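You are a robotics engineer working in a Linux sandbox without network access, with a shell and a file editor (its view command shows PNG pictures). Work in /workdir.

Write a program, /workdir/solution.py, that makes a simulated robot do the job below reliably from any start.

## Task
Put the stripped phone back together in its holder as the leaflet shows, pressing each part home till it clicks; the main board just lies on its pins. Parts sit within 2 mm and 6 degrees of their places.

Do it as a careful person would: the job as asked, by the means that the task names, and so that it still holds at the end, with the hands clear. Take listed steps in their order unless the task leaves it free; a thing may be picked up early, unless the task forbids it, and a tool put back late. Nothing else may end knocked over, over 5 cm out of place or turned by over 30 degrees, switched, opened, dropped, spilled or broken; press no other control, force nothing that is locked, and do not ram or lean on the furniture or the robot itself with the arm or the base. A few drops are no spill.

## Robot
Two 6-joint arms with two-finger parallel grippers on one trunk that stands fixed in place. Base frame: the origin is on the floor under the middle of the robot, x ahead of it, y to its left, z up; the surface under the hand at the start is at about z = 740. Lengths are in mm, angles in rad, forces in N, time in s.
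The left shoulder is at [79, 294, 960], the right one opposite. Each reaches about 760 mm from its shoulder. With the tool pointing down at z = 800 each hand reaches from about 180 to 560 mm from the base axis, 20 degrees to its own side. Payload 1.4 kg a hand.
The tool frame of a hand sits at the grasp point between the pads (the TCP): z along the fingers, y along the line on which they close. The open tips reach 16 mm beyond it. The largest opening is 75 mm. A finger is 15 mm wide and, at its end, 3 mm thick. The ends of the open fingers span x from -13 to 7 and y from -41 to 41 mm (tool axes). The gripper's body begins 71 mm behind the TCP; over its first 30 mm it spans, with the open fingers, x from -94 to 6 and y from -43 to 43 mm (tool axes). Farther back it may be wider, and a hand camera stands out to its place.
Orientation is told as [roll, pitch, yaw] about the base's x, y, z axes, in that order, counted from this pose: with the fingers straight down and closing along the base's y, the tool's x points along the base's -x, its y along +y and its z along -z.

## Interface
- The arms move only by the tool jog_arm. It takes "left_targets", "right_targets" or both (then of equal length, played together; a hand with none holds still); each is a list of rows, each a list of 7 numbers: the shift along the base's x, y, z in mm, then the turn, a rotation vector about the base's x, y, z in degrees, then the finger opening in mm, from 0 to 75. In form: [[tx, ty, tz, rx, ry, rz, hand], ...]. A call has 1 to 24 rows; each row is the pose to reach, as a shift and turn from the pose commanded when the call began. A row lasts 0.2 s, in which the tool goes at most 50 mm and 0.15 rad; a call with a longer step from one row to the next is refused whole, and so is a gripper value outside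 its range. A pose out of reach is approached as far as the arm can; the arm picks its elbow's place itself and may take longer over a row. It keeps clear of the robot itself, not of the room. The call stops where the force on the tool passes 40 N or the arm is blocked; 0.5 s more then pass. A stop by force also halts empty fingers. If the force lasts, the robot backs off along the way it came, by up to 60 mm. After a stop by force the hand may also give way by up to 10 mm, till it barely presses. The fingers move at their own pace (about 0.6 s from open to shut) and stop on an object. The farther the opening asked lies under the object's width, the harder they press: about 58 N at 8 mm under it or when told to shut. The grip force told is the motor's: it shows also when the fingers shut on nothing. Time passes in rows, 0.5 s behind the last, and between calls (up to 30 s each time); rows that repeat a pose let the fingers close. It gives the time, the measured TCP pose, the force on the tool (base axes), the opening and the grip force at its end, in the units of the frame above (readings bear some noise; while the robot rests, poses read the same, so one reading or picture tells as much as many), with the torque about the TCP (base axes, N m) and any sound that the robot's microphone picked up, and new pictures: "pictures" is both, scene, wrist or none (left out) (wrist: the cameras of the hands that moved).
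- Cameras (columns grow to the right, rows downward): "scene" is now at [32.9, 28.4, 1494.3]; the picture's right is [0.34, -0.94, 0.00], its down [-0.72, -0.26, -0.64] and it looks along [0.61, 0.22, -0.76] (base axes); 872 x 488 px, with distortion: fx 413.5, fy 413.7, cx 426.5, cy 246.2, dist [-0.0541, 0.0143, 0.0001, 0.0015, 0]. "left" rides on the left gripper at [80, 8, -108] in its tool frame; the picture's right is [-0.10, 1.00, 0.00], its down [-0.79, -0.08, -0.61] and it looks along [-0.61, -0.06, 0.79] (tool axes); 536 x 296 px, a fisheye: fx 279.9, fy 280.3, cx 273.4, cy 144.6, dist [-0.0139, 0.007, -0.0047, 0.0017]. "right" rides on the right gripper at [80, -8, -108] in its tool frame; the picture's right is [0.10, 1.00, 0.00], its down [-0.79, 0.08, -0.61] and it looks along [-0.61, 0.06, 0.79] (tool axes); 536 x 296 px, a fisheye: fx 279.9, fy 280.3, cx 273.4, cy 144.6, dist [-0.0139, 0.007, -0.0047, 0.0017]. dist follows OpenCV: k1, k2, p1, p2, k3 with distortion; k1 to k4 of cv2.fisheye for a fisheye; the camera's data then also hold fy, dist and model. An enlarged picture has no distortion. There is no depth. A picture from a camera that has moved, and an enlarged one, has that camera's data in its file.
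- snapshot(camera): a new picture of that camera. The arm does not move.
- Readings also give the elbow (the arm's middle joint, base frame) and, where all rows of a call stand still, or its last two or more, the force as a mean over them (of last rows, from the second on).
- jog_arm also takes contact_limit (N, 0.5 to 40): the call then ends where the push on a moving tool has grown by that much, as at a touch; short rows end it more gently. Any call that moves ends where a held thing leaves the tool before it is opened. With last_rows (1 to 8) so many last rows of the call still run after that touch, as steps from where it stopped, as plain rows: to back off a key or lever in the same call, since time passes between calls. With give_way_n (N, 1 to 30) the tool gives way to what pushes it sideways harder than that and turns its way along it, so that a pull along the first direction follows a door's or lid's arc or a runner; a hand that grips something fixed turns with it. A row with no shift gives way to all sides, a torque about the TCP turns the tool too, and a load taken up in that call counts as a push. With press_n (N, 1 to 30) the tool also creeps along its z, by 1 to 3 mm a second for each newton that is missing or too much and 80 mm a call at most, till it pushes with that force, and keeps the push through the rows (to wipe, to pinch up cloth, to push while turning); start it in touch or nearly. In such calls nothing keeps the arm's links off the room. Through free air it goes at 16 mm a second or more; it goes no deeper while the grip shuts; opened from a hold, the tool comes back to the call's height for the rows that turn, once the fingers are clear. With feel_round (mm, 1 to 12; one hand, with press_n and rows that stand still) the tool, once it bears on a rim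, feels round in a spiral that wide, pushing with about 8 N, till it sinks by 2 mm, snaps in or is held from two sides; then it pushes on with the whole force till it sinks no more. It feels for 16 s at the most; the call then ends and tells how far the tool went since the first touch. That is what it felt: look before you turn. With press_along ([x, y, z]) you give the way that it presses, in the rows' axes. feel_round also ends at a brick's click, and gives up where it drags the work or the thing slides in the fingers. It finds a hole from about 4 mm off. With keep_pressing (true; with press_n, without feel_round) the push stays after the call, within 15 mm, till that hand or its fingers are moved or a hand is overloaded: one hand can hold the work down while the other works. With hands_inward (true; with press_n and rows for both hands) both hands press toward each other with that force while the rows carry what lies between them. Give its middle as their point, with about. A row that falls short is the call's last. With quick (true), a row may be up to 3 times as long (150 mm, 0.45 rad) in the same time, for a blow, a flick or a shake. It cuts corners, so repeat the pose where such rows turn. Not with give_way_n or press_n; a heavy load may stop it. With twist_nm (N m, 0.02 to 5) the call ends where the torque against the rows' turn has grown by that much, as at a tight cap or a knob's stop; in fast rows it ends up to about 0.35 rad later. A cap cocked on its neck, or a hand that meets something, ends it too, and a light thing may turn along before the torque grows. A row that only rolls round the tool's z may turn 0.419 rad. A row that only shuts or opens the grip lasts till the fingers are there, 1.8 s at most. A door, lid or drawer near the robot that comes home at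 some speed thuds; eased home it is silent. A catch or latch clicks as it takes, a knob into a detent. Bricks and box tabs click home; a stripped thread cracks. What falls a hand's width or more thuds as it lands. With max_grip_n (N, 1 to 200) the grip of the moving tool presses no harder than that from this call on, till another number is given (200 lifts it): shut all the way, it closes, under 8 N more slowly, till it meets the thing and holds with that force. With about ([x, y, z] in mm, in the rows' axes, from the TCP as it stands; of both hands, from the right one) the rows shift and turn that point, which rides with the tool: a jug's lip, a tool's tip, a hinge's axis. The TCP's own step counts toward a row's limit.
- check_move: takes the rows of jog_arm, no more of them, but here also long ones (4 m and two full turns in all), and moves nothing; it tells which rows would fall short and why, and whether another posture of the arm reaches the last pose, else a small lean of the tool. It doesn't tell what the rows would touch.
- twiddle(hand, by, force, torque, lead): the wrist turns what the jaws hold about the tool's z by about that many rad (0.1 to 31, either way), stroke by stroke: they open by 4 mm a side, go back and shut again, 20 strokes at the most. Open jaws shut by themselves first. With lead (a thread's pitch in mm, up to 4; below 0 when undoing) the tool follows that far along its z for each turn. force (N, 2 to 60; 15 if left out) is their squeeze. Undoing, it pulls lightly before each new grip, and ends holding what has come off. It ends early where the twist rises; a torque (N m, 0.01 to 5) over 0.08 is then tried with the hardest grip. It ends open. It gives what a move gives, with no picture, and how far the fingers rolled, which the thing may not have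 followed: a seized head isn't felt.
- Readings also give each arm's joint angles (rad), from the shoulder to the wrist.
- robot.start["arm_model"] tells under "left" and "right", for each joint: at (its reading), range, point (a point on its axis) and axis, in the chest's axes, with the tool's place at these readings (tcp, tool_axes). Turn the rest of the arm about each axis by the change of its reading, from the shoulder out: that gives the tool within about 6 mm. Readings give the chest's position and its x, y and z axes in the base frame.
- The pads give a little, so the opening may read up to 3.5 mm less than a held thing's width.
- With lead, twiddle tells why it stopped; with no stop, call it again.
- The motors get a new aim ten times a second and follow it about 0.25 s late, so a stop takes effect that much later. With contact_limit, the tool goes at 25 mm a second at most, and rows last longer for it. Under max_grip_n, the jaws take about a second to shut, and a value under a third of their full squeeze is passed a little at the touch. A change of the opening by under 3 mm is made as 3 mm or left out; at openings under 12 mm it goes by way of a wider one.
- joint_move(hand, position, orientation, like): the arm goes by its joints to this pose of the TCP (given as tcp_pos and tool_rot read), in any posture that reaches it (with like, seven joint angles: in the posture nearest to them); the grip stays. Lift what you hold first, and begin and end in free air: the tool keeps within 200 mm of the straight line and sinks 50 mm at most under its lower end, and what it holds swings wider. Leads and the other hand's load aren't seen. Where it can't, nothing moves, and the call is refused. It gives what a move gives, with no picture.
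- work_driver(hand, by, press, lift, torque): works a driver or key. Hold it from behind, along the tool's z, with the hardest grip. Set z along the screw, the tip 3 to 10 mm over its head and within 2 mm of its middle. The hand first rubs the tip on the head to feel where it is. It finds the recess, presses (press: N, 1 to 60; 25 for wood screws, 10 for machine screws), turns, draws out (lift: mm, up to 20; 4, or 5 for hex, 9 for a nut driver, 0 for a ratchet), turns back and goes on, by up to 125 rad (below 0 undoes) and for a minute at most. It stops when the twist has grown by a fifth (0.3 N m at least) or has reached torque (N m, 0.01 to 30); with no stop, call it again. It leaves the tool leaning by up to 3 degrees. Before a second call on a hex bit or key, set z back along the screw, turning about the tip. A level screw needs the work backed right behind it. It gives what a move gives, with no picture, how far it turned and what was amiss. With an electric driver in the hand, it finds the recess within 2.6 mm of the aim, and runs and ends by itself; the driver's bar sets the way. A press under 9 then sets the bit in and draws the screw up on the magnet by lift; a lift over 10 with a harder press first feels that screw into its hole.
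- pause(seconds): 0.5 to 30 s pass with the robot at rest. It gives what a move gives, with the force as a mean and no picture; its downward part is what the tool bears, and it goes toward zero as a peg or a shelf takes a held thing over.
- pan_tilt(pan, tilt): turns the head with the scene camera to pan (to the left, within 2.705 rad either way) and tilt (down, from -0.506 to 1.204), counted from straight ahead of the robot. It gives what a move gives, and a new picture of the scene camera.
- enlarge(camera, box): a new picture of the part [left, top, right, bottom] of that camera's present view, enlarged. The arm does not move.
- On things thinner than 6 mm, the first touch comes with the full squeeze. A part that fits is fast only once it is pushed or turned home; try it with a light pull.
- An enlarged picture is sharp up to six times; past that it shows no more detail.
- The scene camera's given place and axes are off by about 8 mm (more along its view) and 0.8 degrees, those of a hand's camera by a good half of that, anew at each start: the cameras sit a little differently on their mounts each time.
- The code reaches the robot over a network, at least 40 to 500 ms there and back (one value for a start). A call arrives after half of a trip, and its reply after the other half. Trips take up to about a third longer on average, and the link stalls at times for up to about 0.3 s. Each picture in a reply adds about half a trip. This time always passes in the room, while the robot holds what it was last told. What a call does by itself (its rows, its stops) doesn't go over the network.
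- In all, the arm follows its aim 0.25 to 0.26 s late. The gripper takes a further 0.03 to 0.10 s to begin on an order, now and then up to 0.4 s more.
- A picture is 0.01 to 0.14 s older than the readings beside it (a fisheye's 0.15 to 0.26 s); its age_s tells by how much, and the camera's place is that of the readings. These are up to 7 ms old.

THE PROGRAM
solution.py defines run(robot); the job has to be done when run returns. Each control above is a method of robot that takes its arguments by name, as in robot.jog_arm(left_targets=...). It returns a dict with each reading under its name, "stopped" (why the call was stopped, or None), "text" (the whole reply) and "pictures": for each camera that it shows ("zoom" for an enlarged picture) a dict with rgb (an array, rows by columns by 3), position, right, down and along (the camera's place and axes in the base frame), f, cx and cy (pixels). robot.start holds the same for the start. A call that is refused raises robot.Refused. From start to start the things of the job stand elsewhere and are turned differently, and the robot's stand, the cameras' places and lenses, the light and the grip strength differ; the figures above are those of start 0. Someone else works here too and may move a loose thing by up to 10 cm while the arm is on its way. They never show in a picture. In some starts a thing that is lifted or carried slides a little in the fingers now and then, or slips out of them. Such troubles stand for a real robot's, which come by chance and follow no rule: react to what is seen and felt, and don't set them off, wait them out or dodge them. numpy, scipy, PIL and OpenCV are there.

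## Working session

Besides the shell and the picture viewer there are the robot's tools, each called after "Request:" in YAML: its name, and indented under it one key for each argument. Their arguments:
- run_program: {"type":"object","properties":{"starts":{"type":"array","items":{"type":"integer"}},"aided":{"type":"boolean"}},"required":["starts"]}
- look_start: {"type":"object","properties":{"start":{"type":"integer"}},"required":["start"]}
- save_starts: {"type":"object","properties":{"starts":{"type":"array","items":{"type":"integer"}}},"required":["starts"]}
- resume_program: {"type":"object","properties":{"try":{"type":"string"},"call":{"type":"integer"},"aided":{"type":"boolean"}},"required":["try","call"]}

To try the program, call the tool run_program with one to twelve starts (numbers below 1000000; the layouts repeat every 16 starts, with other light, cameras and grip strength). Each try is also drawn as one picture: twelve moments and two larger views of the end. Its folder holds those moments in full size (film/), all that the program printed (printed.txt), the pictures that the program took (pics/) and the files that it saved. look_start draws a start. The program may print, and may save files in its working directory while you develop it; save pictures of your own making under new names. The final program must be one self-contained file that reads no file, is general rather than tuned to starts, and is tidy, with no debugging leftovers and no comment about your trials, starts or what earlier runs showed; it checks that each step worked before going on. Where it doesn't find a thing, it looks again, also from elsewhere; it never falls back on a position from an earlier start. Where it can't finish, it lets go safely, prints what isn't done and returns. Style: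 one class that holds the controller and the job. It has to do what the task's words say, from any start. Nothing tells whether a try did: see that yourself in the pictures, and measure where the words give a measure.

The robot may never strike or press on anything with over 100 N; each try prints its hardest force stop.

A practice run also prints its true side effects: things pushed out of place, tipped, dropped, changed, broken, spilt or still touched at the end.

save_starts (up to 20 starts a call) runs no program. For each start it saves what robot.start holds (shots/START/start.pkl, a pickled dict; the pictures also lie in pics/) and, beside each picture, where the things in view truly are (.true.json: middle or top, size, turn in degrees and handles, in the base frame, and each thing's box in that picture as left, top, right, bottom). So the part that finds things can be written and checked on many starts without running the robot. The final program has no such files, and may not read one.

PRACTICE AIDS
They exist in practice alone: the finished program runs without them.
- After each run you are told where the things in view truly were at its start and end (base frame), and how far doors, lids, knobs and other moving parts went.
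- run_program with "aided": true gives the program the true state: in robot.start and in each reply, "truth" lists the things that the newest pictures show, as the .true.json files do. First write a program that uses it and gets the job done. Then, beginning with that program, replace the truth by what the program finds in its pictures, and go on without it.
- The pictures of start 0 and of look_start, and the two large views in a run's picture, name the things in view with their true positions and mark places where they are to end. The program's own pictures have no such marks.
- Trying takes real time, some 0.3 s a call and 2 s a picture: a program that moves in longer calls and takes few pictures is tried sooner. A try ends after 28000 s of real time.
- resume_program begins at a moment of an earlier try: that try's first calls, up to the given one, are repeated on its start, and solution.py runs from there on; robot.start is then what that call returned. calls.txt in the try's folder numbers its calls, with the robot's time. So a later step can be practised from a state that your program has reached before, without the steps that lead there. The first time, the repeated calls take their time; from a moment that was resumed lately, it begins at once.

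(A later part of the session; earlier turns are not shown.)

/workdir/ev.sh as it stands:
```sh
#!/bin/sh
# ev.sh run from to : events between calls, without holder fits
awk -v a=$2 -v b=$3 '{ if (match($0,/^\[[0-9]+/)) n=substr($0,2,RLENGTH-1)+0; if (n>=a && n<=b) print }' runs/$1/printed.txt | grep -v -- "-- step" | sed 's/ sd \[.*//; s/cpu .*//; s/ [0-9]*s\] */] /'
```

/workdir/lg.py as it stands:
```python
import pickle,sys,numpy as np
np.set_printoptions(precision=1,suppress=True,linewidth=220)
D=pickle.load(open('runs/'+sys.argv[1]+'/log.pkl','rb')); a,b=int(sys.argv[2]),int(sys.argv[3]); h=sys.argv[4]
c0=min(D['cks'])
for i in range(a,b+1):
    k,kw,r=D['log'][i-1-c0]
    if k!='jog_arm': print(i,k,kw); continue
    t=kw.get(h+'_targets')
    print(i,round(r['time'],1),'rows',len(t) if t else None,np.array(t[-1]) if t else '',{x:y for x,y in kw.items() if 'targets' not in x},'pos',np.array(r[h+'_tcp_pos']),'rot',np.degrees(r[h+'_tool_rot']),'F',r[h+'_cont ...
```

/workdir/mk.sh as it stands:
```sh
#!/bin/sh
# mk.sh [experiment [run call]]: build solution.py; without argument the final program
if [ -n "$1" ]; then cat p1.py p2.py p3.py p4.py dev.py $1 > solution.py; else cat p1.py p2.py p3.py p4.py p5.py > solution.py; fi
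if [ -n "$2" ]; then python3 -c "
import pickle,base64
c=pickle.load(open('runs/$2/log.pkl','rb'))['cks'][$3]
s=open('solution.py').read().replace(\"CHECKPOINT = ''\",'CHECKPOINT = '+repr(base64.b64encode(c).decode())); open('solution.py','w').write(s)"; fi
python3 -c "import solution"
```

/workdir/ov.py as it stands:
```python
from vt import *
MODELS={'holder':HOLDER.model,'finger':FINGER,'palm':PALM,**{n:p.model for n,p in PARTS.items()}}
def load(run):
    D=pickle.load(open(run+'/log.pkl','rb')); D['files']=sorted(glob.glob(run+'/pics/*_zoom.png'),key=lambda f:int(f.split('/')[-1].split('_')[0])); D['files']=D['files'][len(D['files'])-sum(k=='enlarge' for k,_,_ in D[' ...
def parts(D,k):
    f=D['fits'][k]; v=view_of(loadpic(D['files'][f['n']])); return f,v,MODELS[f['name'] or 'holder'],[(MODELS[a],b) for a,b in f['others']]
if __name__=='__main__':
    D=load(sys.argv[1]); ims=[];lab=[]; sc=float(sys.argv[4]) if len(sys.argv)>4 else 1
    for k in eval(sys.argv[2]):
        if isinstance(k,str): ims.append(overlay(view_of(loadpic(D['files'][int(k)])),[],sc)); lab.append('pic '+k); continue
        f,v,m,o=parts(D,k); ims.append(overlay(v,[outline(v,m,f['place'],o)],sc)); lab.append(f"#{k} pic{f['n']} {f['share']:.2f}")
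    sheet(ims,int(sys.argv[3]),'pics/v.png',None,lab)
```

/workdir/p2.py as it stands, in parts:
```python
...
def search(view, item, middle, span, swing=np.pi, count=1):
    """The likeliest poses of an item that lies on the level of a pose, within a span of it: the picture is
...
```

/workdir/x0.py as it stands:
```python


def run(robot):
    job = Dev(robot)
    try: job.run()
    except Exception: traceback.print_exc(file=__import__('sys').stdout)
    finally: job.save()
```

```bash
cd /workdir && python3 - <<'E'
import re,glob
rows={}
for r in sorted(glob.glob('runs/022*')):
    L=open(r+'/printed.txt').read().splitlines(); name=None; down=False; plan=''
    for l in L:
        m=re.search(r'-- step (.*)',l)
        if m: name=m[1]
        m=re.search(r'PLAN .*? (left|right) (\d+) (-?\d+)',l)
        if m: plan=f'{m[1][0]}{m[2]}/{m[3]}'
        if '  down' in l: down=True
        elif 'seen' in l and down and '[' in l:
            m=re.search(r'seen (\[.*?\]) \(true \[(.*?)\] (\S+) (\S+) \[(\S+),',l)
            if m: rows.setdefault(name,[]).append(f"{r[14:]:>2} {l.split()[0][1:]:>4} {plan:9} {m[1]:34} true {m[2].replace('.0','')} tilt {m[4]} foot {m[5]}")
            down=False
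        elif 'INSPECTED' in l:
            m=re.search(r'INSPECTED (\[.*?\]).*\(true \[(.*?)\] (\S+) (\S+) \[(\S+),',l); down=False
            if m: rows.setdefault(name,[]).append(f"{r[14:]:>2} {l.split()[0][1:]:>4}     insp  {m[1]:34} true {m[2].replace('.0','')} tilt {m[4]} foot {m[5]}")
for n in rows:
    if n in('motor',): continue
    print(n); print('\n'.join(rows[n]))
E
```

```text
earpiece
 0   57 r0/30     [0.1 0.4 2.0 1.4 -1.2 -1.7]        true 584, -38, 782 tilt 2 foot 779.0
 0   65     insp  [-0.2 0.1 1.4 0.5 0.6 0.1]         true 584, -37, 781 tilt 0 foot 778.0
13   55 r0/26     [-0.2 0.6 2.5 2.1 -1.3 -0.8]       true 584, -37, 782 tilt 2 foot 779.0
13   63     insp  [0.2 -0.4 1.7 0.2 0.3 -0.8]        true 584, -38, 781 tilt 0 foot 778.0
14   61 r0/22     [0.3 0.1 2.6 0.9 -1.8 -0.1]        true 584, -88, 782 tilt 2 foot 779.0
14   69     insp  [-0.1 0.0 1.4 0.1 0.0 -1.2]        true 584, -88, 781 tilt 0 foot 778.0
15   53 r0/30     [-0.1 0.1 1.6 0.8 -0.1 -0.3]       true 584, -38, 781 tilt 1 foot 778.0
15   61     insp  [-0.1 -0.0 1.6 0.1 -0.0 -0.3]      true 584, -38, 781 tilt 0 foot 778.0
 2   53 r0/30     [0.1 0.0 1.6 1.2 -1.6 -0.6]        true 584, -38, 781 tilt 2 foot 778.0
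 2   62     insp  [-0.1 -0.2 1.6 -0.0 -0.2 0.2]      true 584, -38, 781 tilt 0 foot 778.0
 3   68 r0/26     [0.2 0.2 1.5 -0.6 -1.2 -1.8]       true 584, -38, 781 tilt 1 foot 778.0
 3   76     insp  [-0.2 0.3 1.3 0.1 -0.0 -0.6]       true 584, -38, 781 tilt 0 foot 778.0
 4   59 r0/30     [0.0 0.3 1.6 0.0 2.2 0.1]          true 584, -38, 782 tilt 2 foot 778.0
 4   68     insp  [0.0 0.1 1.5 0.2 -0.0 -0.2]        true 584, -38, 781 tilt 0 foot 778.0
 8   61 r0/34     [-0.2 0.8 2.5 0.3 -0.9 -1.4]       true 584, -38, 782 tilt 1 foot 779.0
 8   69     insp  [0.2 -0.0 1.3 -0.0 0.2 0.5]        true 584, -38, 781 tilt 0 foot 778.0
camera
 0   87 l0/38     [4.0 -0.6 16.2 1.1 -2.4 -1.5]      true 580, -13, 797 tilt 2 foot 793.0
 0   99 l0/38     [2.3 0.0 2.7 -1.4 -2.0 -0.9]       true 581, -12, 784 tilt 2 foot 779.0
 0  108 l0/38     [-0.1 1.0 2.2 -1.4 0.1 -1.7]       true 582, -10, 783 tilt 0 foot 779.0
 0  124 l0/38     [0.4 0.7 2.2 -1.5 -0.2 -0.7]       true 582, -10, 783 tilt 0 foot 779.0
 0  131     insp  [0.0 0.7 1.1 -0.0 -0.2 -1.1]       true 582, -10, 782 tilt 0 foot 778.0
13   90 l0/34     [6.0 1.7 15.6 1.0 -0.8 -1.2]       true 582, -16, 797 tilt 1 foot 793.0
13   97 l0/34     [0.1 0.5 1.0 -1.6 1.8 -1.2]        true 581, -10, 782 tilt 1 foot 778.0
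13  106     insp  [-0.0 1.2 0.8 0.0 -0.1 1.4]        true 581, -10, 782 tilt 0 foot 778.0
14  100 l0/42     [4.0 -0.2 13.3 1.1 1.0 -0.8]       true 579, -64, 795 tilt 1 foot 790.0
14  111 l0/42     [-0.2 1.2 1.2 -0.1 1.6 0.6]        true 581, -60, 782 tilt 2 foot 778.0
14  120 l0/42     [-0.1 1.1 1.2 -0.3 2.1 0.1]        true 581, -60, 782 tilt 3 foot 778.0
14  128     insp  [0.2 0.7 1.1 -1.4 -1.3 -0.3]       true 582, -60, 782 tilt 0 foot 778.0
15   84 l0/34     [4.9 4.2 20.5 1.1 -1.3 -0.8]       true 584, -15, 802 tilt 2 foot 797.0
15   97 l0/34     [0.2 0.4 1.3 -0.1 0.1 0.1]         true 581, -10, 782 tilt 0 foot 778.0
15  105     insp  [0.1 0.4 1.1 -0.3 -0.2 -0.2]       true 581, -10, 782 tilt 0 foot 778.0
 2   90 l0/38     [3.9 1.1 14.5 -0.1 -0.5 -0.5]      true 582, -14, 795 tilt 1 foot 791.0
 2  105 l0/38     [-0.1 0.8 2.0 0.1 1.7 -0.3]        true 582, -10, 783 tilt 1 foot 779.0
 2  114     insp  [-0.1 -0.3 1.5 1.8 -0.1 -0.1]      true 581, -10, 782 tilt 0 foot 778.0
 3  102 l0/34     [3.9 0.8 17.0 1.4 -0.5 -0.6]       true 582, -14, 798 tilt 1 foot 794.0
 3  114 l0/34     [-0.0 -0.3 1.5 -0.2 -0.3 0.6]      true 581, -10, 782 tilt 1 foot 778.0
 3  122     insp  [0.2 0.6 1.2 -0.5 -0.2 0.3]        true 581, -10, 782 tilt 0 foot 778.0
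 4   89 l0/34     [5.7 7.0 26.2 2.2 -3.0 -0.9]       true 586, -15, 807 tilt 3 foot 803.0
 4   99 l0/34     [0.1 0.5 0.9 -3.0 -0.2 -0.9]       true 581, -10, 782 tilt 1 foot 778.0
 4  107     insp  [0.1 1.0 0.8 0.0 -0.2 1.3]         true 581, -10, 782 tilt 0 foot 778.0
 8   91 l0/38     [2.4 3.9 19.9 0.8 -2.0 -1.0]       true 583, -12, 801 tilt 2 foot 797.0
 8  100 l0/38     [0.3 1.9 1.7 0.0 -1.8 -0.3]        true 582, -10, 783 tilt 1 foot 779.0
 8  109 l0/38     [0.3 1.6 1.9 -0.4 -1.6 1.0]        true 582, -10, 783 tilt 2 foot 779.0
 8  122 l0/38     [0.3 1.3 1.7 -0.5 -0.4 -0.7]       true 582, -10, 783 tilt 1 foot 779.0
 8  130     insp  [-0.2 0.6 1.0 -0.5 -0.1 -0.5]      true 581, -10, 782 tilt 0 foot 778.0
charging port
 0  171 r0/6      [-0.8 7.1 29.8 1.3 3.8 -0.4]       true 486, -24, 809 tilt 5 foot 805.0
 0  194 r0/6      [0.1 0.1 1.5 7.7 1.8 -0.6]         true 479, -25, 781 tilt 3 foot 778.0
 0  202     insp  [0.2 -0.3 2.1 -1.5 0.5 0.1]        true 479, -25, 781 tilt 0 foot 778.0
13  127 r0/6      [2.5 2.7 16.8 2.6 -0.3 -0.4]       true 479, -28, 795 tilt 2 foot 791.0
13  439 r90/6     [-17.6 18.2 37.6 6.5 -9.8 0.1]     true 491, -10, 815 tilt 12 foot 810.0
13  547 r90/2     [-21.1 28.1 67.5 5.3 8.6 -0.7]     true 508, -3, 852 tilt 9 foot 847.0
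13  661 r90/2     [-2.5 4.3 19.7 3.3 0.4 0.1]        true 483, -23, 801 tilt 4 foot 797.0
13  672 r90/2     [-0.2 -0.1 2.4 1.0 -1.8 -0.1]      true 478, -25, 783 tilt 2 foot 779.0
13  680     insp  [0.3 -0.2 1.5 -0.9 0.0 -0.4]       true 478, -25, 781 tilt 0 foot 778.0
14  169 r0/-2     [2.6 -3.2 3.3 0.3 0.4 -0.4]        true 475, -78, 783 tilt 1 foot 780.0
14  198 r0/-2     [-0.2 0.6 2.8 4.9 3.7 -0.0]        true 479, -75, 783 tilt 5 foot 779.0
14  205     insp  [0.1 -0.0 2.1 0.9 -0.5 -0.1]       true 479, -75, 781 tilt 0 foot 778.0
15  127 r0/6      [3.1 2.9 11.4 -2.5 -1.3 0.1]       true 481, -28, 792 tilt 3 foot 788.0
15  160 r0/6      [0.2 -0.5 1.9 -2.1 -1.3 0.1]       true 478, -25, 781 tilt 4 foot 778.0
15  168     insp  [0.2 -0.4 2.0 1.2 -0.1 -0.1]       true 478, -25, 781 tilt 0 foot 778.0
 2  137 r0/10     [-1.0 7.8 18.0 3.4 0.1 -1.3]       true 486, -24, 798 tilt 2 foot 795.0
 2  149 r0/10     [-0.1 0.6 1.0 1.0 0.3 1.3]         true 479, -25, 781 tilt 1 foot 778.0
 2  157     insp  [-0.1 -0.2 1.7 1.1 0.4 1.4]        true 479, -25, 781 tilt 0 foot 778.0
 3  145 r0/6      [1.9 1.6 9.8 2.4 -0.1 -1.0]        true 479, -27, 790 tilt 1 foot 787.0
 3  156 r0/6      [-0.0 0.3 0.9 1.7 -1.0 -1.4]       true 478, -25, 781 tilt 1 foot 778.0
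 3  164     insp  [-0.1 -0.4 2.0 1.2 -0.0 -1.2]      true 478, -25, 781 tilt 0 foot 778.0
 4  128 r0/6      [1.5 3.1 8.8 1.8 0.2 -2.0]         true 481, -26, 789 tilt 1 foot 786.0
 4  158 r0/6      [-3.9 8.9 25.3 4.2 0.6 -0.9]       true 486, -21, 806 tilt 3 foot 802.0
 4  167 r0/6      [-0.2 0.5 2.0 1.0 -0.4 -0.8]       true 479, -25, 783 tilt 1 foot 780.0
 4  175     insp  [0.1 -0.2 1.8 1.3 -0.1 0.9]        true 478, -25, 781 tilt 0 foot 778.0
 8  153 r90/14    [2.5 7.3 12.1 1.7 -0.9 -1.4]       true 486, -27, 792 tilt 2 foot 789.0
 8  164 r90/14    [0.2 0.0 1.3 -0.8 0.7 0.4]         true 479, -25, 781 tilt 1 foot 778.0
 8  172     insp  [0.1 0.2 1.4 0.0 1.2 0.0]          true 479, -25, 781 tilt 0 foot 778.0
loudspeaker
13  806 r270/-34  [-4.7 11.1 33.6 1.9 2.0 1.2]       true 490, -38, 813 tilt 1 foot 810.0
13  827 r270/-34  [-0.4 -0.3 2.6 -1.9 3.2 -1.4]      true 479, -42, 782 tilt 3 foot 779.0
13  835     insp  [-0.5 1.2 1.2 9.8 4.9 -0.8]        true 480, -42, 782 tilt 0 foot 778.0
14  340 r270/-34  [1.2 5.8 16.4 1.2 -0.9 0.7]        true 485, -94, 797 tilt 1 foot 793.0
14  349 r270/-34  [-0.3 -0.1 2.2 -2.1 1.0 0.0]       true 479, -92, 783 tilt 4 foot 779.0
14  356     insp  [-0.0 1.2 0.0 10.6 1.1 0.3]        true 480, -93, 782 tilt 0 foot 778.0
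 2  346 r270/-34  [-1.0 8.3 17.3 2.3 1.1 0.6]        true 488, -42, 797 tilt 2 foot 794.0
 2  358 r270/-34  [-0.8 0.3 2.9 -0.1 4.4 1.2]        true 480, -42, 783 tilt 3 foot 779.0
 2  366     insp  [0.9 1.0 2.9 10.2 -7.8 -0.8]       true 480, -42, 782 tilt 0 foot 778.0
 3  272 r270/-34  [-0.5 7.0 17.7 1.6 0.1 0.1]        true 486, -42, 798 tilt 1 foot 794.0
 3  279 r270/-34  [-0.5 0.3 3.2 -1.0 3.0 0.3]        true 480, -42, 783 tilt 2 foot 779.0
 3  287     insp  [-0.4 -0.1 1.7 -0.2 3.4 0.5]       true 479, -42, 782 tilt 0 foot 778.0
 4  261 r270/-34  [-1.0 5.1 17.8 1.4 1.2 1.1]        true 485, -42, 798 tilt 1 foot 794.0
 4  270 r270/-34  [-0.4 0.2 2.4 -0.9 3.7 0.8]        true 480, -43, 782 tilt 3 foot 779.0
 4  277     insp  [-0.3 0.1 0.9 -0.2 1.0 1.0]        true 480, -43, 782 tilt 0 foot 778.0
main board
13  855 l0/34     [0.6 -0.6 13.8 -0.3 1.3 -0.8]      true 556, -25, 793 tilt 1 foot 791.0
13  873 l0/34     [0.2 0.5 3.6 1.3 1.5 0.4]          true 559, -25, 785 tilt 3 foot 782.0
13  877     insp  [0.2 0.4 0.0 -0.7 0.3 -0.4]        true 559, -25, 781 tilt 0 foot 779.0
14  378 r0/26     [-0.1 1.6 16.9 0.5 0.5 -0.2]       true 560, -75, 798 tilt 1 foot 796.0
14  387 r0/26     [-0.1 -0.0 4.1 0.2 0.0 0.5]        true 558, -75, 786 tilt 0 foot 783.0
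14  390     insp  [-0.0 0.1 -0.1 -0.9 0.2 0.3]       true 558, -75, 781 tilt 0 foot 779.0
 2  388 l0/34     [0.2 0.0 15.3 -0.2 -0.0 0.1]       true 558, -25, 797 tilt 1 foot 795.0
 2  400 l0/34     [-0.0 0.2 3.4 0.8 1.5 0.3]         true 559, -25, 785 tilt 1 foot 782.0
 2  404     insp  [-0.0 0.2 0.1 -0.7 0.2 0.1]        true 559, -25, 781 tilt 0 foot 779.0
 3  308 l0/30     [-1.0 0.7 15.9 0.4 -4.3 -0.3]      true 558, -24, 797 tilt 5 foot 793.0
 3  346 l0/30     [1.3 1.7 5.0 4.6 -1.4 -0.6]        true 559, -26, 787 tilt 6 foot 783.0
 3  376 l0/30     [-0.5 1.7 4.5 4.6 -0.4 -0.5]       true 559, -24, 786 tilt 6 foot 783.0
 3  398 l0/30     [-0.5 1.0 4.5 5.0 -0.4 -0.3]       true 559, -24, 786 tilt 6 foot 782.0
 3  401     insp  [-0.0 0.9 -0.2 -0.6 0.7 -0.4]      true 559, -25, 781 tilt 0 foot 779.0
 4  328 l90/-30   [1.2 1.5 21.4 1.1 0.6 -0.6]        true 560, -26, 804 tilt 3 foot 801.0
 4  407 l90/-30   [2.6 7.2 30.1 -0.1 -1.2 -0.9]      true 566, -28, 812 tilt 2 foot 809.0
 4  440 l90/-30   [0.5 3.8 20.0 2.3 -1.3 -0.6]       true 563, -26, 801 tilt 3 foot 798.0
 4  479 l90/-30   [2.1 -0.4 5.1 4.9 -1.4 0.2]        true 558, -27, 786 tilt 5 foot 783.0
 4  508 l90/-30   [1.9 6.4 34.8 -5.8 -1.0 -0.2]      true 564, -28, 816 tilt 5 foot 813.0
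 4  548 l90/-30   [0.2 0.1 1.7 -7.0 0.2 -0.5]        true 559, -25, 783 tilt 6 foot 780.0
 4  554     insp  [0.2 0.3 1.6 -9.2 0.9 -0.1]        true 559, -25, 783 tilt 9 foot 779.0
shield
13  917 r0/30     [0.4 1.2 3.1 0.2 -0.6 -0.5]        true 559, -25, 787 tilt 1 foot 784.0
13  934 r0/30     [0.2 0.7 3.1 0.2 -1.5 -0.1]        true 559, -25, 786 tilt 2 foot 784.0
13  942     insp  [0.5 0.7 0.9 0.2 0.1 0.2]          true 559, -25, 784 tilt 0 foot 782.0
14  424 r0/30     [-1.3 1.6 8.1 0.8 -2.8 0.3]        true 561, -74, 790 tilt 2 foot 788.0
14  440 r0/30     [-2.9 1.9 11.9 1.7 0.4 -0.0]       true 561, -72, 795 tilt 2 foot 792.0
14  448 r0/30     [-0.9 0.2 2.4 0.0 0.3 0.4]         true 559, -74, 785 tilt 1 foot 783.0
14  455     insp  [-1.3 -2.4 0.6 11.9 -2.6 15.2]     true 555, -74, 784 tilt 11 foot 780.0
 2  433 r0/34     [-0.5 0.6 7.8 7.5 0.1 0.3]         true 560, -24, 789 tilt 0 foot 787.0
 2  441     insp  [-0.4 0.1 1.4 -0.1 0.0 -0.4]       true 559, -24, 784 tilt 0 foot 782.0
 3  440 r0/30     [-0.2 0.0 1.2 0.8 1.2 1.7]         true 558, -25, 784 tilt 2 foot 782.0
 3  447     insp  [0.8 0.9 0.9 0.3 0.5 -0.4]         true 559, -26, 784 tilt 0 foot 782.0
battery
13  961 r0/14     [-5.7 0.4 14.3 1.0 -0.9 0.4]       true 518, -19, 794 tilt 2 foot 790.0
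13  980 r0/14     [-0.1 0.0 1.5 -0.1 -0.9 -0.2]      true 518, -25, 782 tilt 1 foot 778.0
13  988     insp  [0.1 -1.7 3.6 -1.3 0.1 0.1]        true 518, -24, 782 tilt 0 foot 778.0
 2  465 r0/18     [-6.1 -0.3 21.2 1.4 1.1 1.3]       true 518, -20, 801 tilt 2 foot 797.0
 2  495 r0/18     [-0.2 0.4 1.4 0.4 0.8 0.1]         true 518, -25, 782 tilt 1 foot 778.0
 3  467 r270/-22  [-0.8 0.5 11.6 -0.4 0.6 0.6]       true 518, -24, 792 tilt 1 foot 788.0
 3  479 r270/-22  [-0.2 -0.4 1.9 -1.7 0.7 0.2]       true 517, -25, 782 tilt 2 foot 778.0
 3  487     insp  [-0.2 -0.0 1.3 0.4 -0.2 0.1]       true 518, -25, 782 tilt 0 foot 778.0
back cover
13 1029 l0/22     [-3.1 -1.7 6.6 0.2 1.4 0.8]        true 529, -21, 787 tilt 2 foot 781.0
13 1038 l0/22     [0.0 0.3 1.4 0.1 0.1 -0.0]         true 531, -25, 783 tilt 0 foot 778.0
 2  516 l0/26     [6.8 -0.0 13.5 -1.0 -2.7 -1.3]     true 531, -32, 795 tilt 3 foot 788.0
 2  531 l0/26     [0.2 0.1 1.6 -0.1 0.5 0.0]         true 532, -25, 783 tilt 1 foot 778.0
 3  507 l0/22     [7.0 1.1 19.3 1.0 0.2 -0.8]        true 532, -32, 801 tilt 1 foot 795.0
 3  533 l0/22     [0.2 0.3 1.8 0.1 1.2 0.1]          true 531, -25, 784 tilt 1 foot 778.0
```

```bash
cd /workdir && cat t6.py; ./mk.sh x0.py; ./ev.sh 022_start13 110 135 | cut -c1-180; ./ev.sh 022_start14 74 100 | cut -c1-180;  python3 - <<'E'
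import pickle,numpy as np
np.set_printoptions(precision=3,suppress=True,linewidth=220)
for r,h,cs in (('13','right',(120,124,127)),('4','right',(120,125,128)),('4','left',(290,300,328))):
    D=pickle.load(open(f'runs/022_start{r}/log.pkl','rb'))
    for c in cs:
        for k in range(c,c-4,-1):
            if h+'_joint angles' in D['log'][k-1][2]: print(r,k,D['log'][k-1][2][h+'_joint angles']); break
ck=pickle.loads(D['cks'][min(D['cks'])]); print(ck['arms'][0].range, ck['arms'][0].points, ck['arms'][0].axes, ck['arms'][0].tool,ck['arms'][0].zero)
E
```

```text
import pickle,sys,numpy as np
exec(open('p1.py').read()+open('p2.py').read()+open('p3.py').read()+open('p4.py').read())
np.set_printoptions(precision=2,suppress=True,linewidth=200)
D=pickle.load(open('runs/021_start1/log.pkl','rb'))
j=PhoneAssembly.__new__(PhoneAssembly); j.__dict__.update(pickle.loads(D['cks'][int(sys.argv[1])]))
name=sys.argv[2]
for g in j.grasps(name):
    a=j.angles_for(g.arm,PARTS[name].seat@g.tool); b=j.angles_for(g.arm,j.places[name]@g.tool)
    if leeway(g.arm,a)>0.03:
        print(g.arm.name,round(np.degrees(g.turn)),round(np.degrees(g.lean)),'room %.2f %.2f'%(leeway(g.arm,a),leeway(g.arm,b)),a,'clear',[round(j.clearance(apply(PARTS[name].seat@pose(z=1)@g.tool,hand_points(g.width+s)),name),1) for s in (0,3,6)])
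print(j.arms[0].range)
[110] HEARD snap
[110] force [-7.65, 4.74, 18.29] [-2, 134, 61, 62, -50, 6]
[113] PLAN charging port right 0 6 0.16 from [107.7 10.1 -22.5 -0.0 -0.0 -67.5] to [0.0 -52.0 0.0 0.0 0.0 0.0] 
[118] fit#25 charging port 0.99 186 [2.2 1.1 -1.5 0.4 -0.0 -2.5]
[118] lined 0 [-5.8 -0.7 17.6 -0.6 1.3 2.6]
[121] lined 3 [-0.2 0.4 -0.4 -4.5 1.3 -0.3]
[124] gripped [(15.5, 7.8), (15.1, 20.7)] [-0.3 0.7 -0.4 -4.5 1.3 -0.3]
[127] fit#26 H 0.85 392 [-1.9 0.7 -0.5 0.0 0.1 0.2]
[127] fit#27 charging port 0.94 143 [-0.0 0.1 -0.0 1.4 -0.6 0.5]
[127] seen [2.5 2.7 16.8 2.6 -0.3 -0.4] (true [479.0, -28.0, 795.0] -90.00 2 [791.0, 798.0])
[127] lined 0 [2.5 2.7 14.3 2.6 -0.3 -0.4]
With the charging port: the place is out of reach.
With the charging port: the place is out of reach.
[129] lined 1 [-1.0 -0.5 5.2 0.3 0.4 0.9]
[130] down [2.3 -1.0 -2.8 0.2 -0.5 0.9] [-6.2, -2.2, 4.8]
[132] PLAN charging port right 0 6 0.16 from [108.5 6.7 -22.6 0.0 0.0 -68.5] to [0.0 -52.0 0.0 0.0 0.0 0.0] 
[135] fit#28 charging port 0.84 202 [0.1 -1.5 -1.8 0.0 0.2 -0.6]
[75] PLAN camera right 90 38 1.39 from [-105.4 65.4 -22.5 -0.0 -0.0 -22.5] to [-15.0 51.0 0.0 0.0 0.0 0.0] 
[78] fit#16 camera 0.99 151 [-3.3 0.2 0.7 -0.1 -0.0 4.8]
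[78] lined 0 [6.1 -2.5 12.1 0.8 -1.0 -5.4]
With the camera: the place is out of reach.
[78] PLAN camera left 0 42 1.44 from [-107.3 66.4 -22.5 -0.0 -0.0 -17.9] to [-15.0 51.0 0.0 0.0 0.0 0.0] 
[84] fit#17 camera 0.45 146 [-1.5 -1.2 -1.4 -0.2 0.2 2.1]
[85] fit#18 camera 0.89 97 [0.8 5.8 -2.5 0.0 -0.5 -0.8]
[87] lined 2 [-0.9 4.3 13.1 1.5 -0.3 -0.0]
[94] lined 7 [0.9 -1.2 0.8 -0.1 -1.5 -1.0]
[97] gripped [(17.6, 6.0), (16.9, 17.3)] [1.3 -1.3 0.8 -0.1 -1.5 -1.0]
[100] fit#19 H 0.87 329 [0.1 -0.2 0.9 -0.1 0.0 0.1]
[100] fit#20 camera 0.68 108 [0.0 -0.4 0.8 0.4 1.8 -0.0]
[100] seen [4.0 -0.2 13.3 1.1 1.0 -0.8] (true [579.0, -64.0, 795.0] -90.00 1 [790.0, 799.0])
13 120 [0.253, 1.075, 0.0, 1.014, 0.979, 1.574, 1.463]
13 124 [0.25, 1.075, 0.0, 1.014, 0.972, 1.557, 1.457]
13 126 [0.538, 1.236, 0.0, 0.536, 1.269, 1.552, 0.534]
4 120 [0.26, 1.127, 0.0, 0.855, 1.124, 1.616, 1.471]
4 125 [0.26, 1.129, 0.0, 0.904, 1.089, 1.618, 1.499]
4 127 [0.538, 1.176, 0.0, 0.681, 1.187, 1.583, 0.565]
4 290 [0.07, 0.763, 0.0, 1.845, 0.396, 1.061, 1.714]
4 300 [0.079, 0.709, 0.0, 1.885, 0.333, 1.059, 1.752]
4 327 [0.407, 1.262, 0.0, 0.648, 0.995, 1.121, 1.909]
[[-2.583  3.019]
 [-1.536  2.059]
 [ 0.035  3.054]
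 [-1.536  1.536]
 [ 0.035  3.107]
 [-2.059  2.059]] [[ 60.  300.  -40.9]
 [ 77.9 291.1   0. ]
 [109.3 275.4 261.7]
 [335.  163.  269.9]
 [370.4 145.4 195.9]
 [335.  162.8 160.6]] [[ 0.     0.    -1.   ]
 [ 0.446  0.895  0.   ]
 [ 0.446  0.895  0.   ]
 [ 0.446  0.895  0.   ]
 [ 0.895 -0.446  0.001]
 [ 0.002  0.007  1.   ]] [[ -1.      0.014  -0.002 290.7  ]
 [  0.014   1.     -0.007 162.5  ]
 [  0.002  -0.007  -1.     29.7  ]
 [  0.      0.      0.      1.   ]] [0.462 0.133 1.645 1.363 1.564 0.448]
```

```bash
cd /workdir && ./ev.sh 022_start13 877 948 | grep -v "fit#.* H " | cut -c1-160; ./ev.sh 022_start2 404 448 | grep -v "fit#.* H " | cut -c1-160; python3 - <<'E'
import re,glob,collections
c=collections.Counter()
for r in glob.glob('runs/022*'):
    for l in open(r+'/printed.txt'):
        m=re.search(r'lined (\d+)',l)
        if m: c[int(m[1])]+=1
print(sorted(c.items()))
E
```

```text
[877] fit#112 main board 0.90 105 [-0.0 -0.1 -1.0 -0.7 0.3 -0.8]
[877] INSPECTED [0.2 0.4 0.0 -0.7 0.3 -0.4] (0.53 0.32) (true [559.0, -25.0, 781.0] -90.00 0 [779.0, 783.0])
[877] PLAN shield right 0 30 0.79 from [-104.4 6.0 -22.5 -0.0 0.0 30.0] to [0.0 28.0 4.0 0.0 0.0 0.0] 
[883] fit#113 shield 0.94 153 [-1.5 1.7 0.7 0.2 0.1 1.5]
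[884] lined 1 [-0.4 3.7 12.6 1.2 0.7 -0.3]
[891] lined 7 [0.1 0.2 0.2 0.8 0.2 0.2]
[894] gripped [(29.6, 11.0), (29.3, 21.3)] [0.6 -3.0 -2.9 0.3 0.1 0.1]
[897] fit#115 shield 0.92 88 [0.2 0.5 0.6 0.5 -2.2 -0.1]
[897] seen [-6.3 2.2 17.9 1.7 -1.2 0.7] (true [560.0, -18.0, 801.0] -90.00 2 [799.0, 804.0])
[900] lined 3 [-1.3 1.2 7.3 0.7 -1.8 0.4]
[902] fit#117 shield 0.69 87 [-0.2 0.4 0.6 5.4 -0.3 0.2]
[902] seen [-1.5 1.2 10.0 6.1 -2.0 0.8] (true [559.0, -23.0, 793.0] -90.00 2 [790.0, 795.0])
[914] lined 12 [-0.6 1.0 4.1 5.0 -0.4 -0.4]
[915] down [0.9 0.4 0.9 4.7 -1.0 -0.5] [-7.9, -5.0, 6.6]
[917] fit#119 shield 1.00 76 [0.1 -0.2 -0.7 -4.8 0.4 -0.1]
[917] seen [0.4 1.2 3.1 0.2 -0.6 -0.5] (true [559.0, -25.0, 787.0] -91.00 1 [784.0, 789.0])
[920] fit#121 shield WIDE 0.94 62 [0.6 2.3 2.8 44.2 -9.3 -6.3]
[923] fit#122 shield 0.82 118 [-0.3 -0.8 0.5 0.2 0.2 -0.2]
[923] seen [-2.7 5.8 22.6 2.1 0.6 -0.7] (true [564.0, -22.0, 806.0] -91.00 1 [804.0, 808.0])
[931] lined 8 [-1.2 1.3 4.6 0.7 -0.5 -0.3]
[932] down [1.0 0.3 -0.0 0.3 -1.4 -0.2] [-9.0, -5.5, 6.5]
[934] fit#124 shield 0.94 72 [0.2 0.2 -0.2 -0.4 -0.2 -0.1]
[934] seen [0.2 0.7 3.1 0.2 -1.5 -0.1] (true [559.0, -25.0, 786.0] -91.00 2 [784.0, 789.0])
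[935] down [0.8 0.3 0.8 0.1 -1.8 -0.1] [-3.2, -1.9, 7.2]
[936] force [-3.14, -1.01, 18.32] [-3, 138, 52, 65, -24, -2]
[937] force [-3.43, -1.17, 21.81] [-2, 158, 63, 82, -29, -3]
[942] fit#126 shield 0.96 108 [0.8 0.6 -0.2 0.2 0.1 0.2]
[942] INSPECTED [0.5 0.7 0.9 0.2 0.1 0.2] (0.80 0.91) (true [559.0, -25.0, 784.0] -90.00 0 [782.0, 786.0])
[945] lined 2 [-2.0 2.6 10.8 2.0 1.2 -3.6]
[946] down [0.0 0.1 -2.6 1.2 0.1 -3.7] [-8.4, -5.8, 6.4]
[947] HEARD snap
[947] force [-6.21, -3.28, 18.03] [-4, 133, 54, 67, -33, -4]
[404] fit#90 main board 0.91 102 [-0.0 -0.0 -0.9 -0.7 0.2 -0.3]
[404] INSPECTED [-0.0 0.2 0.1 -0.7 0.2 0.1] (0.26 0.36) (true [559.0, -25.0, 781.0] -90.00 0 [779.0, 783.0])
[404] PLAN shield right 0 34 0.89 from [-104.4 6.0 -22.5 -0.0 -0.0 30.0] to [0.0 28.0 4.0 0.0 0.0 0.0] 
[410] fit#91 shield 0.95 150 [-1.4 -0.7 1.0 0.2 0.2 1.5]
[410] lined 0 [-0.6 8.8 25.9 2.5 0.4 -1.0]
[414] lined 4 [1.1 -0.7 0.6 1.4 1.6 0.4]
[416] gripped [(29.6, 8.2), (29.4, 18.8)] [1.0 -0.9 0.4 1.4 1.6 0.4]
[419] fit#93 shield 0.82 97 [-0.2 0.2 1.7 3.8 -0.6 0.6]
[419] seen [-5.1 -1.0 9.1 4.3 -0.2 1.6] (true [558.0, -20.0, 792.0] -89.00 1 [789.0, 794.0])
[422] lined 3 [-1.6 1.7 7.5 4.5 0.4 -0.2]
[424] fit#95 shield 0.83 81 [0.2 -0.1 -0.5 -3.0 -0.4 0.3]
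[424] seen [-1.0 2.2 9.1 1.6 0.0 0.1] (true [561.0, -24.0, 792.0] -91.00 1 [790.0, 794.0])
[427] lined 3 [-1.1 1.4 4.7 1.2 0.0 0.4]
[428] down [0.1 1.0 -0.7 0.9 -0.4 0.4] [-5.5, -4.6, 5.6]
[430] fit#97 shield WIDE 0.86 63 [-0.1 0.3 -1.5 11.4 0.2 -0.5]
[433] fit#98 shield 0.98 117 [-0.0 -0.6 1.4 6.2 0.4 -0.1]
[433] seen [-0.5 0.6 7.8 7.5 0.1 0.3] (true [560.0, -24.0, 789.0] -90.00 0 [787.0, 791.0])
[434] down [0.5 0.3 1.2 7.2 -0.2 0.3] [-3.9, -1.6, 7.1]
[435] force [-6.23, -3.51, 18.31] [-1, 132, 44, 76, -37, 2]
[436] force [-7.33, -2.97, 22.62] [-1, 151, 58, 90, -46, 4]
[441] fit#100 shield 0.89 103 [-0.4 -0.8 0.4 -0.1 0.0 -0.9]
[441] INSPECTED [-0.4 0.1 1.4 -0.1 0.0 -0.4] (0.43 1.40) (true [559.0, -24.0, 784.0] -90.00 0 [782.0, 786.0])
[445] lined 3 [-1.4 1.6 7.6 2.9 -0.2 2.6]
[446] down [-1.3 2.2 -0.8 2.6 -0.4 2.7] [0.5, -0.2, 4.8]
[447] HEARD snap
[447] force [-6.32, -3.62, 17.54] [0, 127, 47, 86, -35, 4]
[(0, 28), (1, 103), (2, 66), (3, 65), (4, 43), (5, 21), (6, 14), (7, 12), (8, 5), (9, 8), (10, 3), (11, 6), (12, 2), (13, 1), (15, 2), (16, 5), (17, 2), (18, 3), (19, 2), (20, 2), (23, 1), (24, 1), (25, 1), (26, 2), (27, 1), (28, 2), (30, 31)]
```

```bash
cd /workdir && python3 lg.py 022_start13 884 895 right | cut -c1-230; python3 - <<'E'
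import re,glob,collections,numpy as np
np.set_printoptions(precision=1,suppress=True,linewidth=220)
for r in sorted(glob.glob('runs/022*')):
    last=None; out=[]
    for l in open(r+'/printed.txt'):
        m=re.search(r'lined (\d+) \[(.*?)\]',l)
        if m: last=np.array(m[2].split(),float)
        m=re.search(r'gripped .*\] \[(.*?)\]',l)
        if m:
            g=np.array(m[1].split(),float)
            if np.abs(g-last)[:3].max()>0.6 and g[2]<5: out.append((l.split()[0],(g-last)[:4]))
    print(r,out)
E
```

```text
884 1297.4 rows 2 [-0.5 -1.5 -1.8 -0.1  0.2  0.1 44. ] {'quick': True} pos [535.4  90.6 795.1] rot [  2.9 -34.6  31.8] F [-1.2, -2.1, 0.5] open 43.7 0.0   real 1.4
885 1298.7 rows 4 [ -2.8   1.2 -13.2   0.5   0.1   1.3  44. ] {} pos [531.4  87.5 778.9] rot [  2.7 -33.9  31.8] F [3.4, 3.2, -0.2] open 43.7 0.2   real 1.6
886 1299.7 rows 2 [-1.1 -0.8 -3.6 -0.3  0.2 -0.1 44. ] {'quick': True} pos [530.1  86.7 777.5] rot [  2.4 -33.5  32.2] F [5.8, 4.7, 0.2] open 43.7 0.1   real 1.1
887 1300.7 rows 2 [-1.3 -0.8 -1.4 -0.4  0.2  0.2 44. ] {'quick': True} pos [530.6  87.  778.9] rot [  2.3 -33.6  32.4] F [5.0, 4.4, 0.1] open 43.7 0.0   real 1.1
888 1301.8 rows 2 [ 0.5  0.3  1.4 -0.  -0.1  0.2 44. ] {'quick': True} pos [530.   86.  776.8] rot [  2.3 -33.4  32.5] F [6.6, 6.3, 0.2] open 43.7 0.0   real 1.3
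889 1302.7 rows 2 [-0.6 -1.  -2.1 -0.1  0.2  0.1 44. ] {'quick': True} pos [528.5  85.6 776.1] rot [  2.5 -33.   31.9] F [5.0, 4.6, -1.3] open 43.7 0.1   real 1.2
890 1303.7 rows 2 [-1.5 -0.4 -0.7 -0.1  0.4 -0.5 44. ] {'quick': True} pos [529.3  86.2 776.8] rot [  2.2 -33.4  32.6] F [4.2, 3.1, -0.7] open 43.7 0.0   real 1.5
891 1304.7 rows 2 [ 0.8  0.6  0.7  0.  -0.5  0.5 44. ] {'quick': True} pos [532.9  88.7 782.4] rot [  2.3 -34.2  32.6] F [4.7, 4.9, 0.8] open 43.7 0.1   real 1.2
892 1305.4 rows 1 [ 3.6  2.5  5.6  0.5 -0.6  0.1 44. ] {} pos [530.5  86.2 778.6] rot [  2.2 -33.6  32.6] F [-2.2, -1.5, -0.8] open 43.7 0.0   real 0.9
893 1308.0 rows 5 [ 0.  0.  0. -0.  0. -0.  0.] {'max_grip_n': 7} pos [530.5  86.5 779.1] rot [  2.2 -33.6  32.6] F [-2.4, -2.5, -0.5] open 29.6 11.0   real 4.1
894 1309.2 rows 3 [ 0.  0.  0. -0.  0. -0.  0.] {'max_grip_n': 22} pos [530.6  86.7 779.1] rot [  2.2 -33.7  32.6] F [-3.8, -2.7, -0.1] open 29.3 21.3   real 2.3
895 1312.0 rows 11 [  22.6 -103.1   40.2    1.7    0.9  -31.7    0. ] {} pos [554.2 -12.5 820.7] rot [  4.3 -33.4   0. ] F [3.1, 2.6, 0.1] open 29.3 21.3   real 5.4
runs/022_start0 [('[43', array([-0.8, -0.4, -0.4, -0.1])), ('[165', array([ 1.5, -0.4,  0.6,  0. ]))]
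runs/022_start13 [('[40', array([-0.3, -0.3, -0.8,  0. ])), ('[427', array([ 4. ,  1.8, -0.5,  0.6])), ('[541', array([-0.5,  1.3,  0. ,  0.3])), ('[760', array([-3.9, -0.3,  0.2, -0.2])), ('[852', array([-1.5,  0.9, -0.2,  0.1])), ('[894', array([ 0.5, -3.2, -3.1, -0.5])), ('[1026', array([ 0.1,  0.7, -0.1,  0. ]))]
runs/022_start14 [('[166', array([ 0.6,  0.2, -0.9,  0.1])), ('[302', array([-0.3, -1.8,  1.1, -0.5])), ('[337', array([-0.5, -0.7,  0.4,  0. ])), ('[375', array([-0.3, -1.2,  0. , -0.3])), ('[557', array([3.8, 0.7, 0.9, 0.2]))]
runs/022_start15 [('[38', array([1. , 0.6, 0. , 0. ])), ('[81', array([0.6, 0.2, 0. , 0. ]))]
runs/022_start2 [('[250', array([ 0.6, -0.7,  0.3,  0. ])), ('[297', array([1.8, 0.5, 0. , 0.1])), ('[459', array([ 0.7, -0.1, -0.5,  0. ]))]
runs/022_start3 [('[464', array([ 0.7,  0.2, -0.4,  0. ]))]
runs/022_start4 [('[125', array([-0.1,  0.8,  0.6,  0. ])), ('[295', array([-0.3, -0.6,  0.1,  0. ])), ('[325', array([-0.7, -0.9,  0.1,  0. ])), ('[373', array([0.6, 0.9, 0.3, 0. ]))]
runs/022_start8 [('[279', array([0.2, 1. , 0. , 0.3])), ('[356', array([-1.8,  1.6,  0.2,  0.7]))]
```

```bash
cd /workdir && cat mv.py; python3 lg.py 022_start14 445 455 right | cut -c1-230; python3 mv.py "[('022_start14',99),('022_start14',101),('022_start14',103),('022_start3',88),('022_start13',124),('022_start13',126)]" 3 420 raw
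```

```text
# mv.py "[(run,fit),...]" cols size [raw]: crops round the fitted thing
from ov import *
ims=[];lab=[];C={}; N=int(sys.argv[3])
for r,k in eval(sys.argv[1]):
    r='runs/'+r; D=C[r]=C.get(r) or load(r); f,v,m,o=parts(D,k); pl=f['place']
    if 'refit' in sys.argv: R=fit(v,lambda p:outline(v,m,p,o),f['guess'],f['prior']); pl=R.place; f['share']=R.share; print(r,k,twist_of(inv(f['place'])@pl)*[1,1,1,57,57,57])
    u=project(v,apply(pl,m.edges.reshape(-1,3))); c=(u.min(0)+u.max(0))/2; w=np.ptp(u,axis=0).max()*float(next((a[1:] for a in sys.argv if a[0]=='x'),1.6)); sc=N/w
    a=overlay(v,[] if 'raw' in sys.argv else [outline(v,m,pl,o)],sc); a=cv2.getRectSubPix(a,(N,N),tuple((c+.5)*sc-.5)); ims.append(a); lab.append(f"{r[5:]} #{k} {f['share']:.2f}")
sheet(ims,int(sys.argv[2]),'pics/v.png',None,lab)
445 792.8 rows 2 [ 0.1 -0.4 -0.5  0.2  0.2 -0.4  0. ] {'quick': True} pos [557.2 -69.1 810.1] rot [  9.3 -32.   -6.6] F [0.8, 1.3, -0.4] open 29.2 21.2   real 2.7
446 796.1 rows 12 [-10.7  -4.5 -36.8  -1.6   3.7   0.5   0. ] {} pos [555.7 -69.8 803. ] rot [  8.7 -31.3  -6.1] F [-3.7, -1.6, 6.8] open 29.2 21.8   real 7.3
447 797.2 rows 1 [ 8.9  4.2 28.7  1.2 -2.8  0.1  0. ] {} pos [556.  -69.4 805. ] rot [  8.7 -31.4  -6.1] F [0.2, 0.2, 2.6] open 29.2 20.7   real 2.7
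448 enlarge {'camera': 'right', 'box': [220, 50, 344, 173]}
449 801.7 rows 12 [ -8.7  -3.9 -28.5  -1.4   2.9   0.    0. ] {} pos [555.9 -69.4 803.2] rot [  8.4 -31.3  -5.9] F [-5.2, -2.1, 7.1] open 29.2 21.3   real 8.9
450 803.6 rows 5 [-46.6 -21.4 -56.   -4.8  10.4   0.6   0. ] {} pos [554.7 -70.4 798.7] rot [  8.  -30.7  -5.6] F [-7.4, -2.7, 19.2] open 29.2 21.0   real 4.4
451 805.5 rows 5 [-12.6  -5.8 -12.3  -1.2   2.6   0.1   0. ] {} pos [554.1 -69.7 798. ] rot [  7.7 -30.7  -5.4] F [-4.4, -1.0, 21.3] open 29.2 21.1   real 4.0
452 807.4 rows 5 [ 66.2  31.2  91.8   6.7 -15.2  -0.5   0. ] {} pos [556.6 -69.4 804.3] rot [  7.9 -31.4  -5.7] F [-0.4, 0.1, 4.0] open 29.2 21.0   real 6.3
453 809.1 rows 3 [ 0.   0.   0.  -0.  -0.  -0.  34.2] {} pos [557.7 -68.1 805.5] rot [  8.3 -31.7  -5.8] F [2.5, 1.4, 1.0] open 34.2 0.0   real 4.3
454 810.9 rows 4 [ 8.8  4.1 28.6  1.4 -3.1 -0.1 34.2] {} pos [561.9 -65.7 825.2] rot [  9.6 -33.4  -6.4] F [1.9, 0.3, 0.3] open 34.2 0.0   real 4.3
455 enlarge {'camera': 'right', 'box': [212, 14, 333, 136]}
```

View /workdir/pics/v.png

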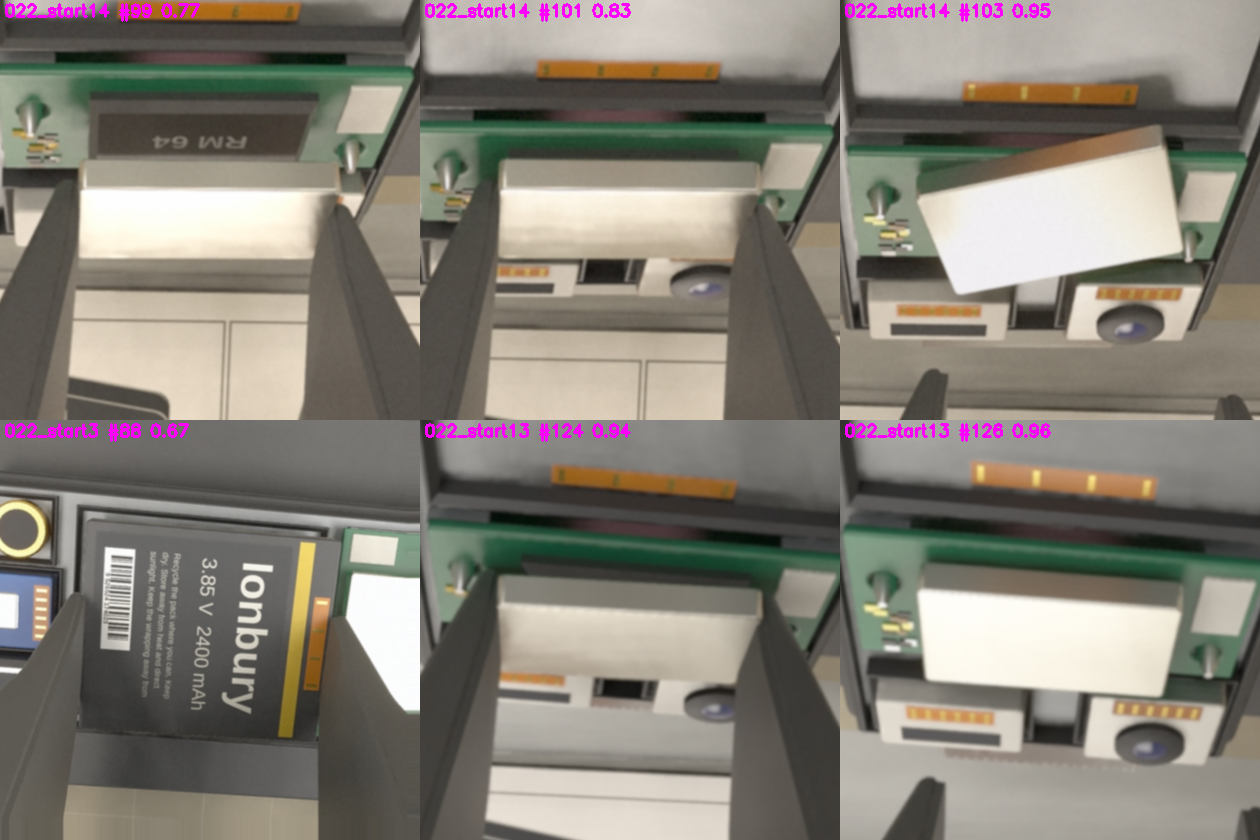

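```bash
cd /workdir && for s in 13 14 2 3 4; do grep -B1 INSPECTED runs/022_start$s/printed.txt | grep "fit#.*loudsp" | sed "s/^/$s /" | cut -c1-120; done; cat ov.py | head -40
```

```text
13 [835 1222s]     fit#103 loudspeaker WIDE 0.81 144 [0.6 2.0 0.2 9.7 5.0 0.6] sd [0.21 0.06 0.6 ]
14 [356 649s]     fit#72 loudspeaker WIDE 0.81 140 [0.5 1.3 -1.0 10.6 1.1 0.3] sd [0.08 0.15 0.64]
2 [366 700s]     fit#80 loudspeaker WIDE 0.87 143 [1.3 0.6 2.0 10.2 -7.9 -1.7] sd [0.07 0.11 0.54]
3 [287 431s]     fit#56 loudspeaker 0.80 149 [1.2 0.1 0.7 -0.2 3.5 -0.0] sd [0.23 0.23 0.61]
4 [277 461s]     fit#64 loudspeaker 0.68 136 [0.6 -0.0 -0.1 -0.1 1.0 0.4] sd [0.28 0.27 0.65]
from vt import *
MODELS={'holder':HOLDER.model,'finger':FINGER,'palm':PALM,**{n:p.model for n,p in PARTS.items()}}
def load(run):
    D=pickle.load(open(run+'/log.pkl','rb')); D['files']=sorted(glob.glob(run+'/pics/*_zoom.png'),key=lambda f:int(f.split('/')[-1].split('_')[0])); D['files']=D['files'][len(D['files'])-sum(k=='enlarge' for k,_,_ in D['log']):]; return D
def parts(D,k):
    f=D['fits'][k]; v=view_of(loadpic(D['files'][f['n']])); return f,v,MODELS[f['name'] or 'holder'],[(MODELS[a],b) for a,b in f['others']]
if __name__=='__main__':
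    D=load(sys.argv[1]); ims=[];lab=[]; sc=float(sys.argv[4]) if len(sys.argv)>4 else 1
    for k in eval(sys.argv[2]):
        if isinstance(k,str): ims.append(overlay(view_of(loadpic(D['files'][int(k)])),[],sc)); lab.append('pic '+k); continue
        f,v,m,o=parts(D,k); ims.append(overlay(v,[outline(v,m,f['place'],o)],sc)); lab.append(f"#{k} pic{f['n']} {f['share']:.2f}")
    sheet(ims,int(sys.argv[3]),'pics/v.png',None,lab)
```

```bash
cd /workdir && python3 mv.py "[('022_start13',103),('022_start14',72),('022_start2',80),('022_start3',56),('022_start4',64),('022_start4',62)]" 3 420 refit x2
```

```text
runs/022_start13 103 [ 0.06  1.25 -0.21 10.31 -0.78  0.76]
runs/022_start14 72 [-0.16  0.19  0.66 -0.05  1.38  0.2 ]
runs/022_start2 80 [ 0.02  0.03  0.04  0.2  -0.08 -0.01]
runs/022_start3 56 [-0.04 -0.05 -0.1  -0.53  0.42 -0.02]
runs/022_start4 64 [-0.02 -0.02 -0.07 -0.16  0.14  0.01]
runs/022_start4 62 [ 0.17 -0.01 -0.   -0.08 -1.5   0.07]
```

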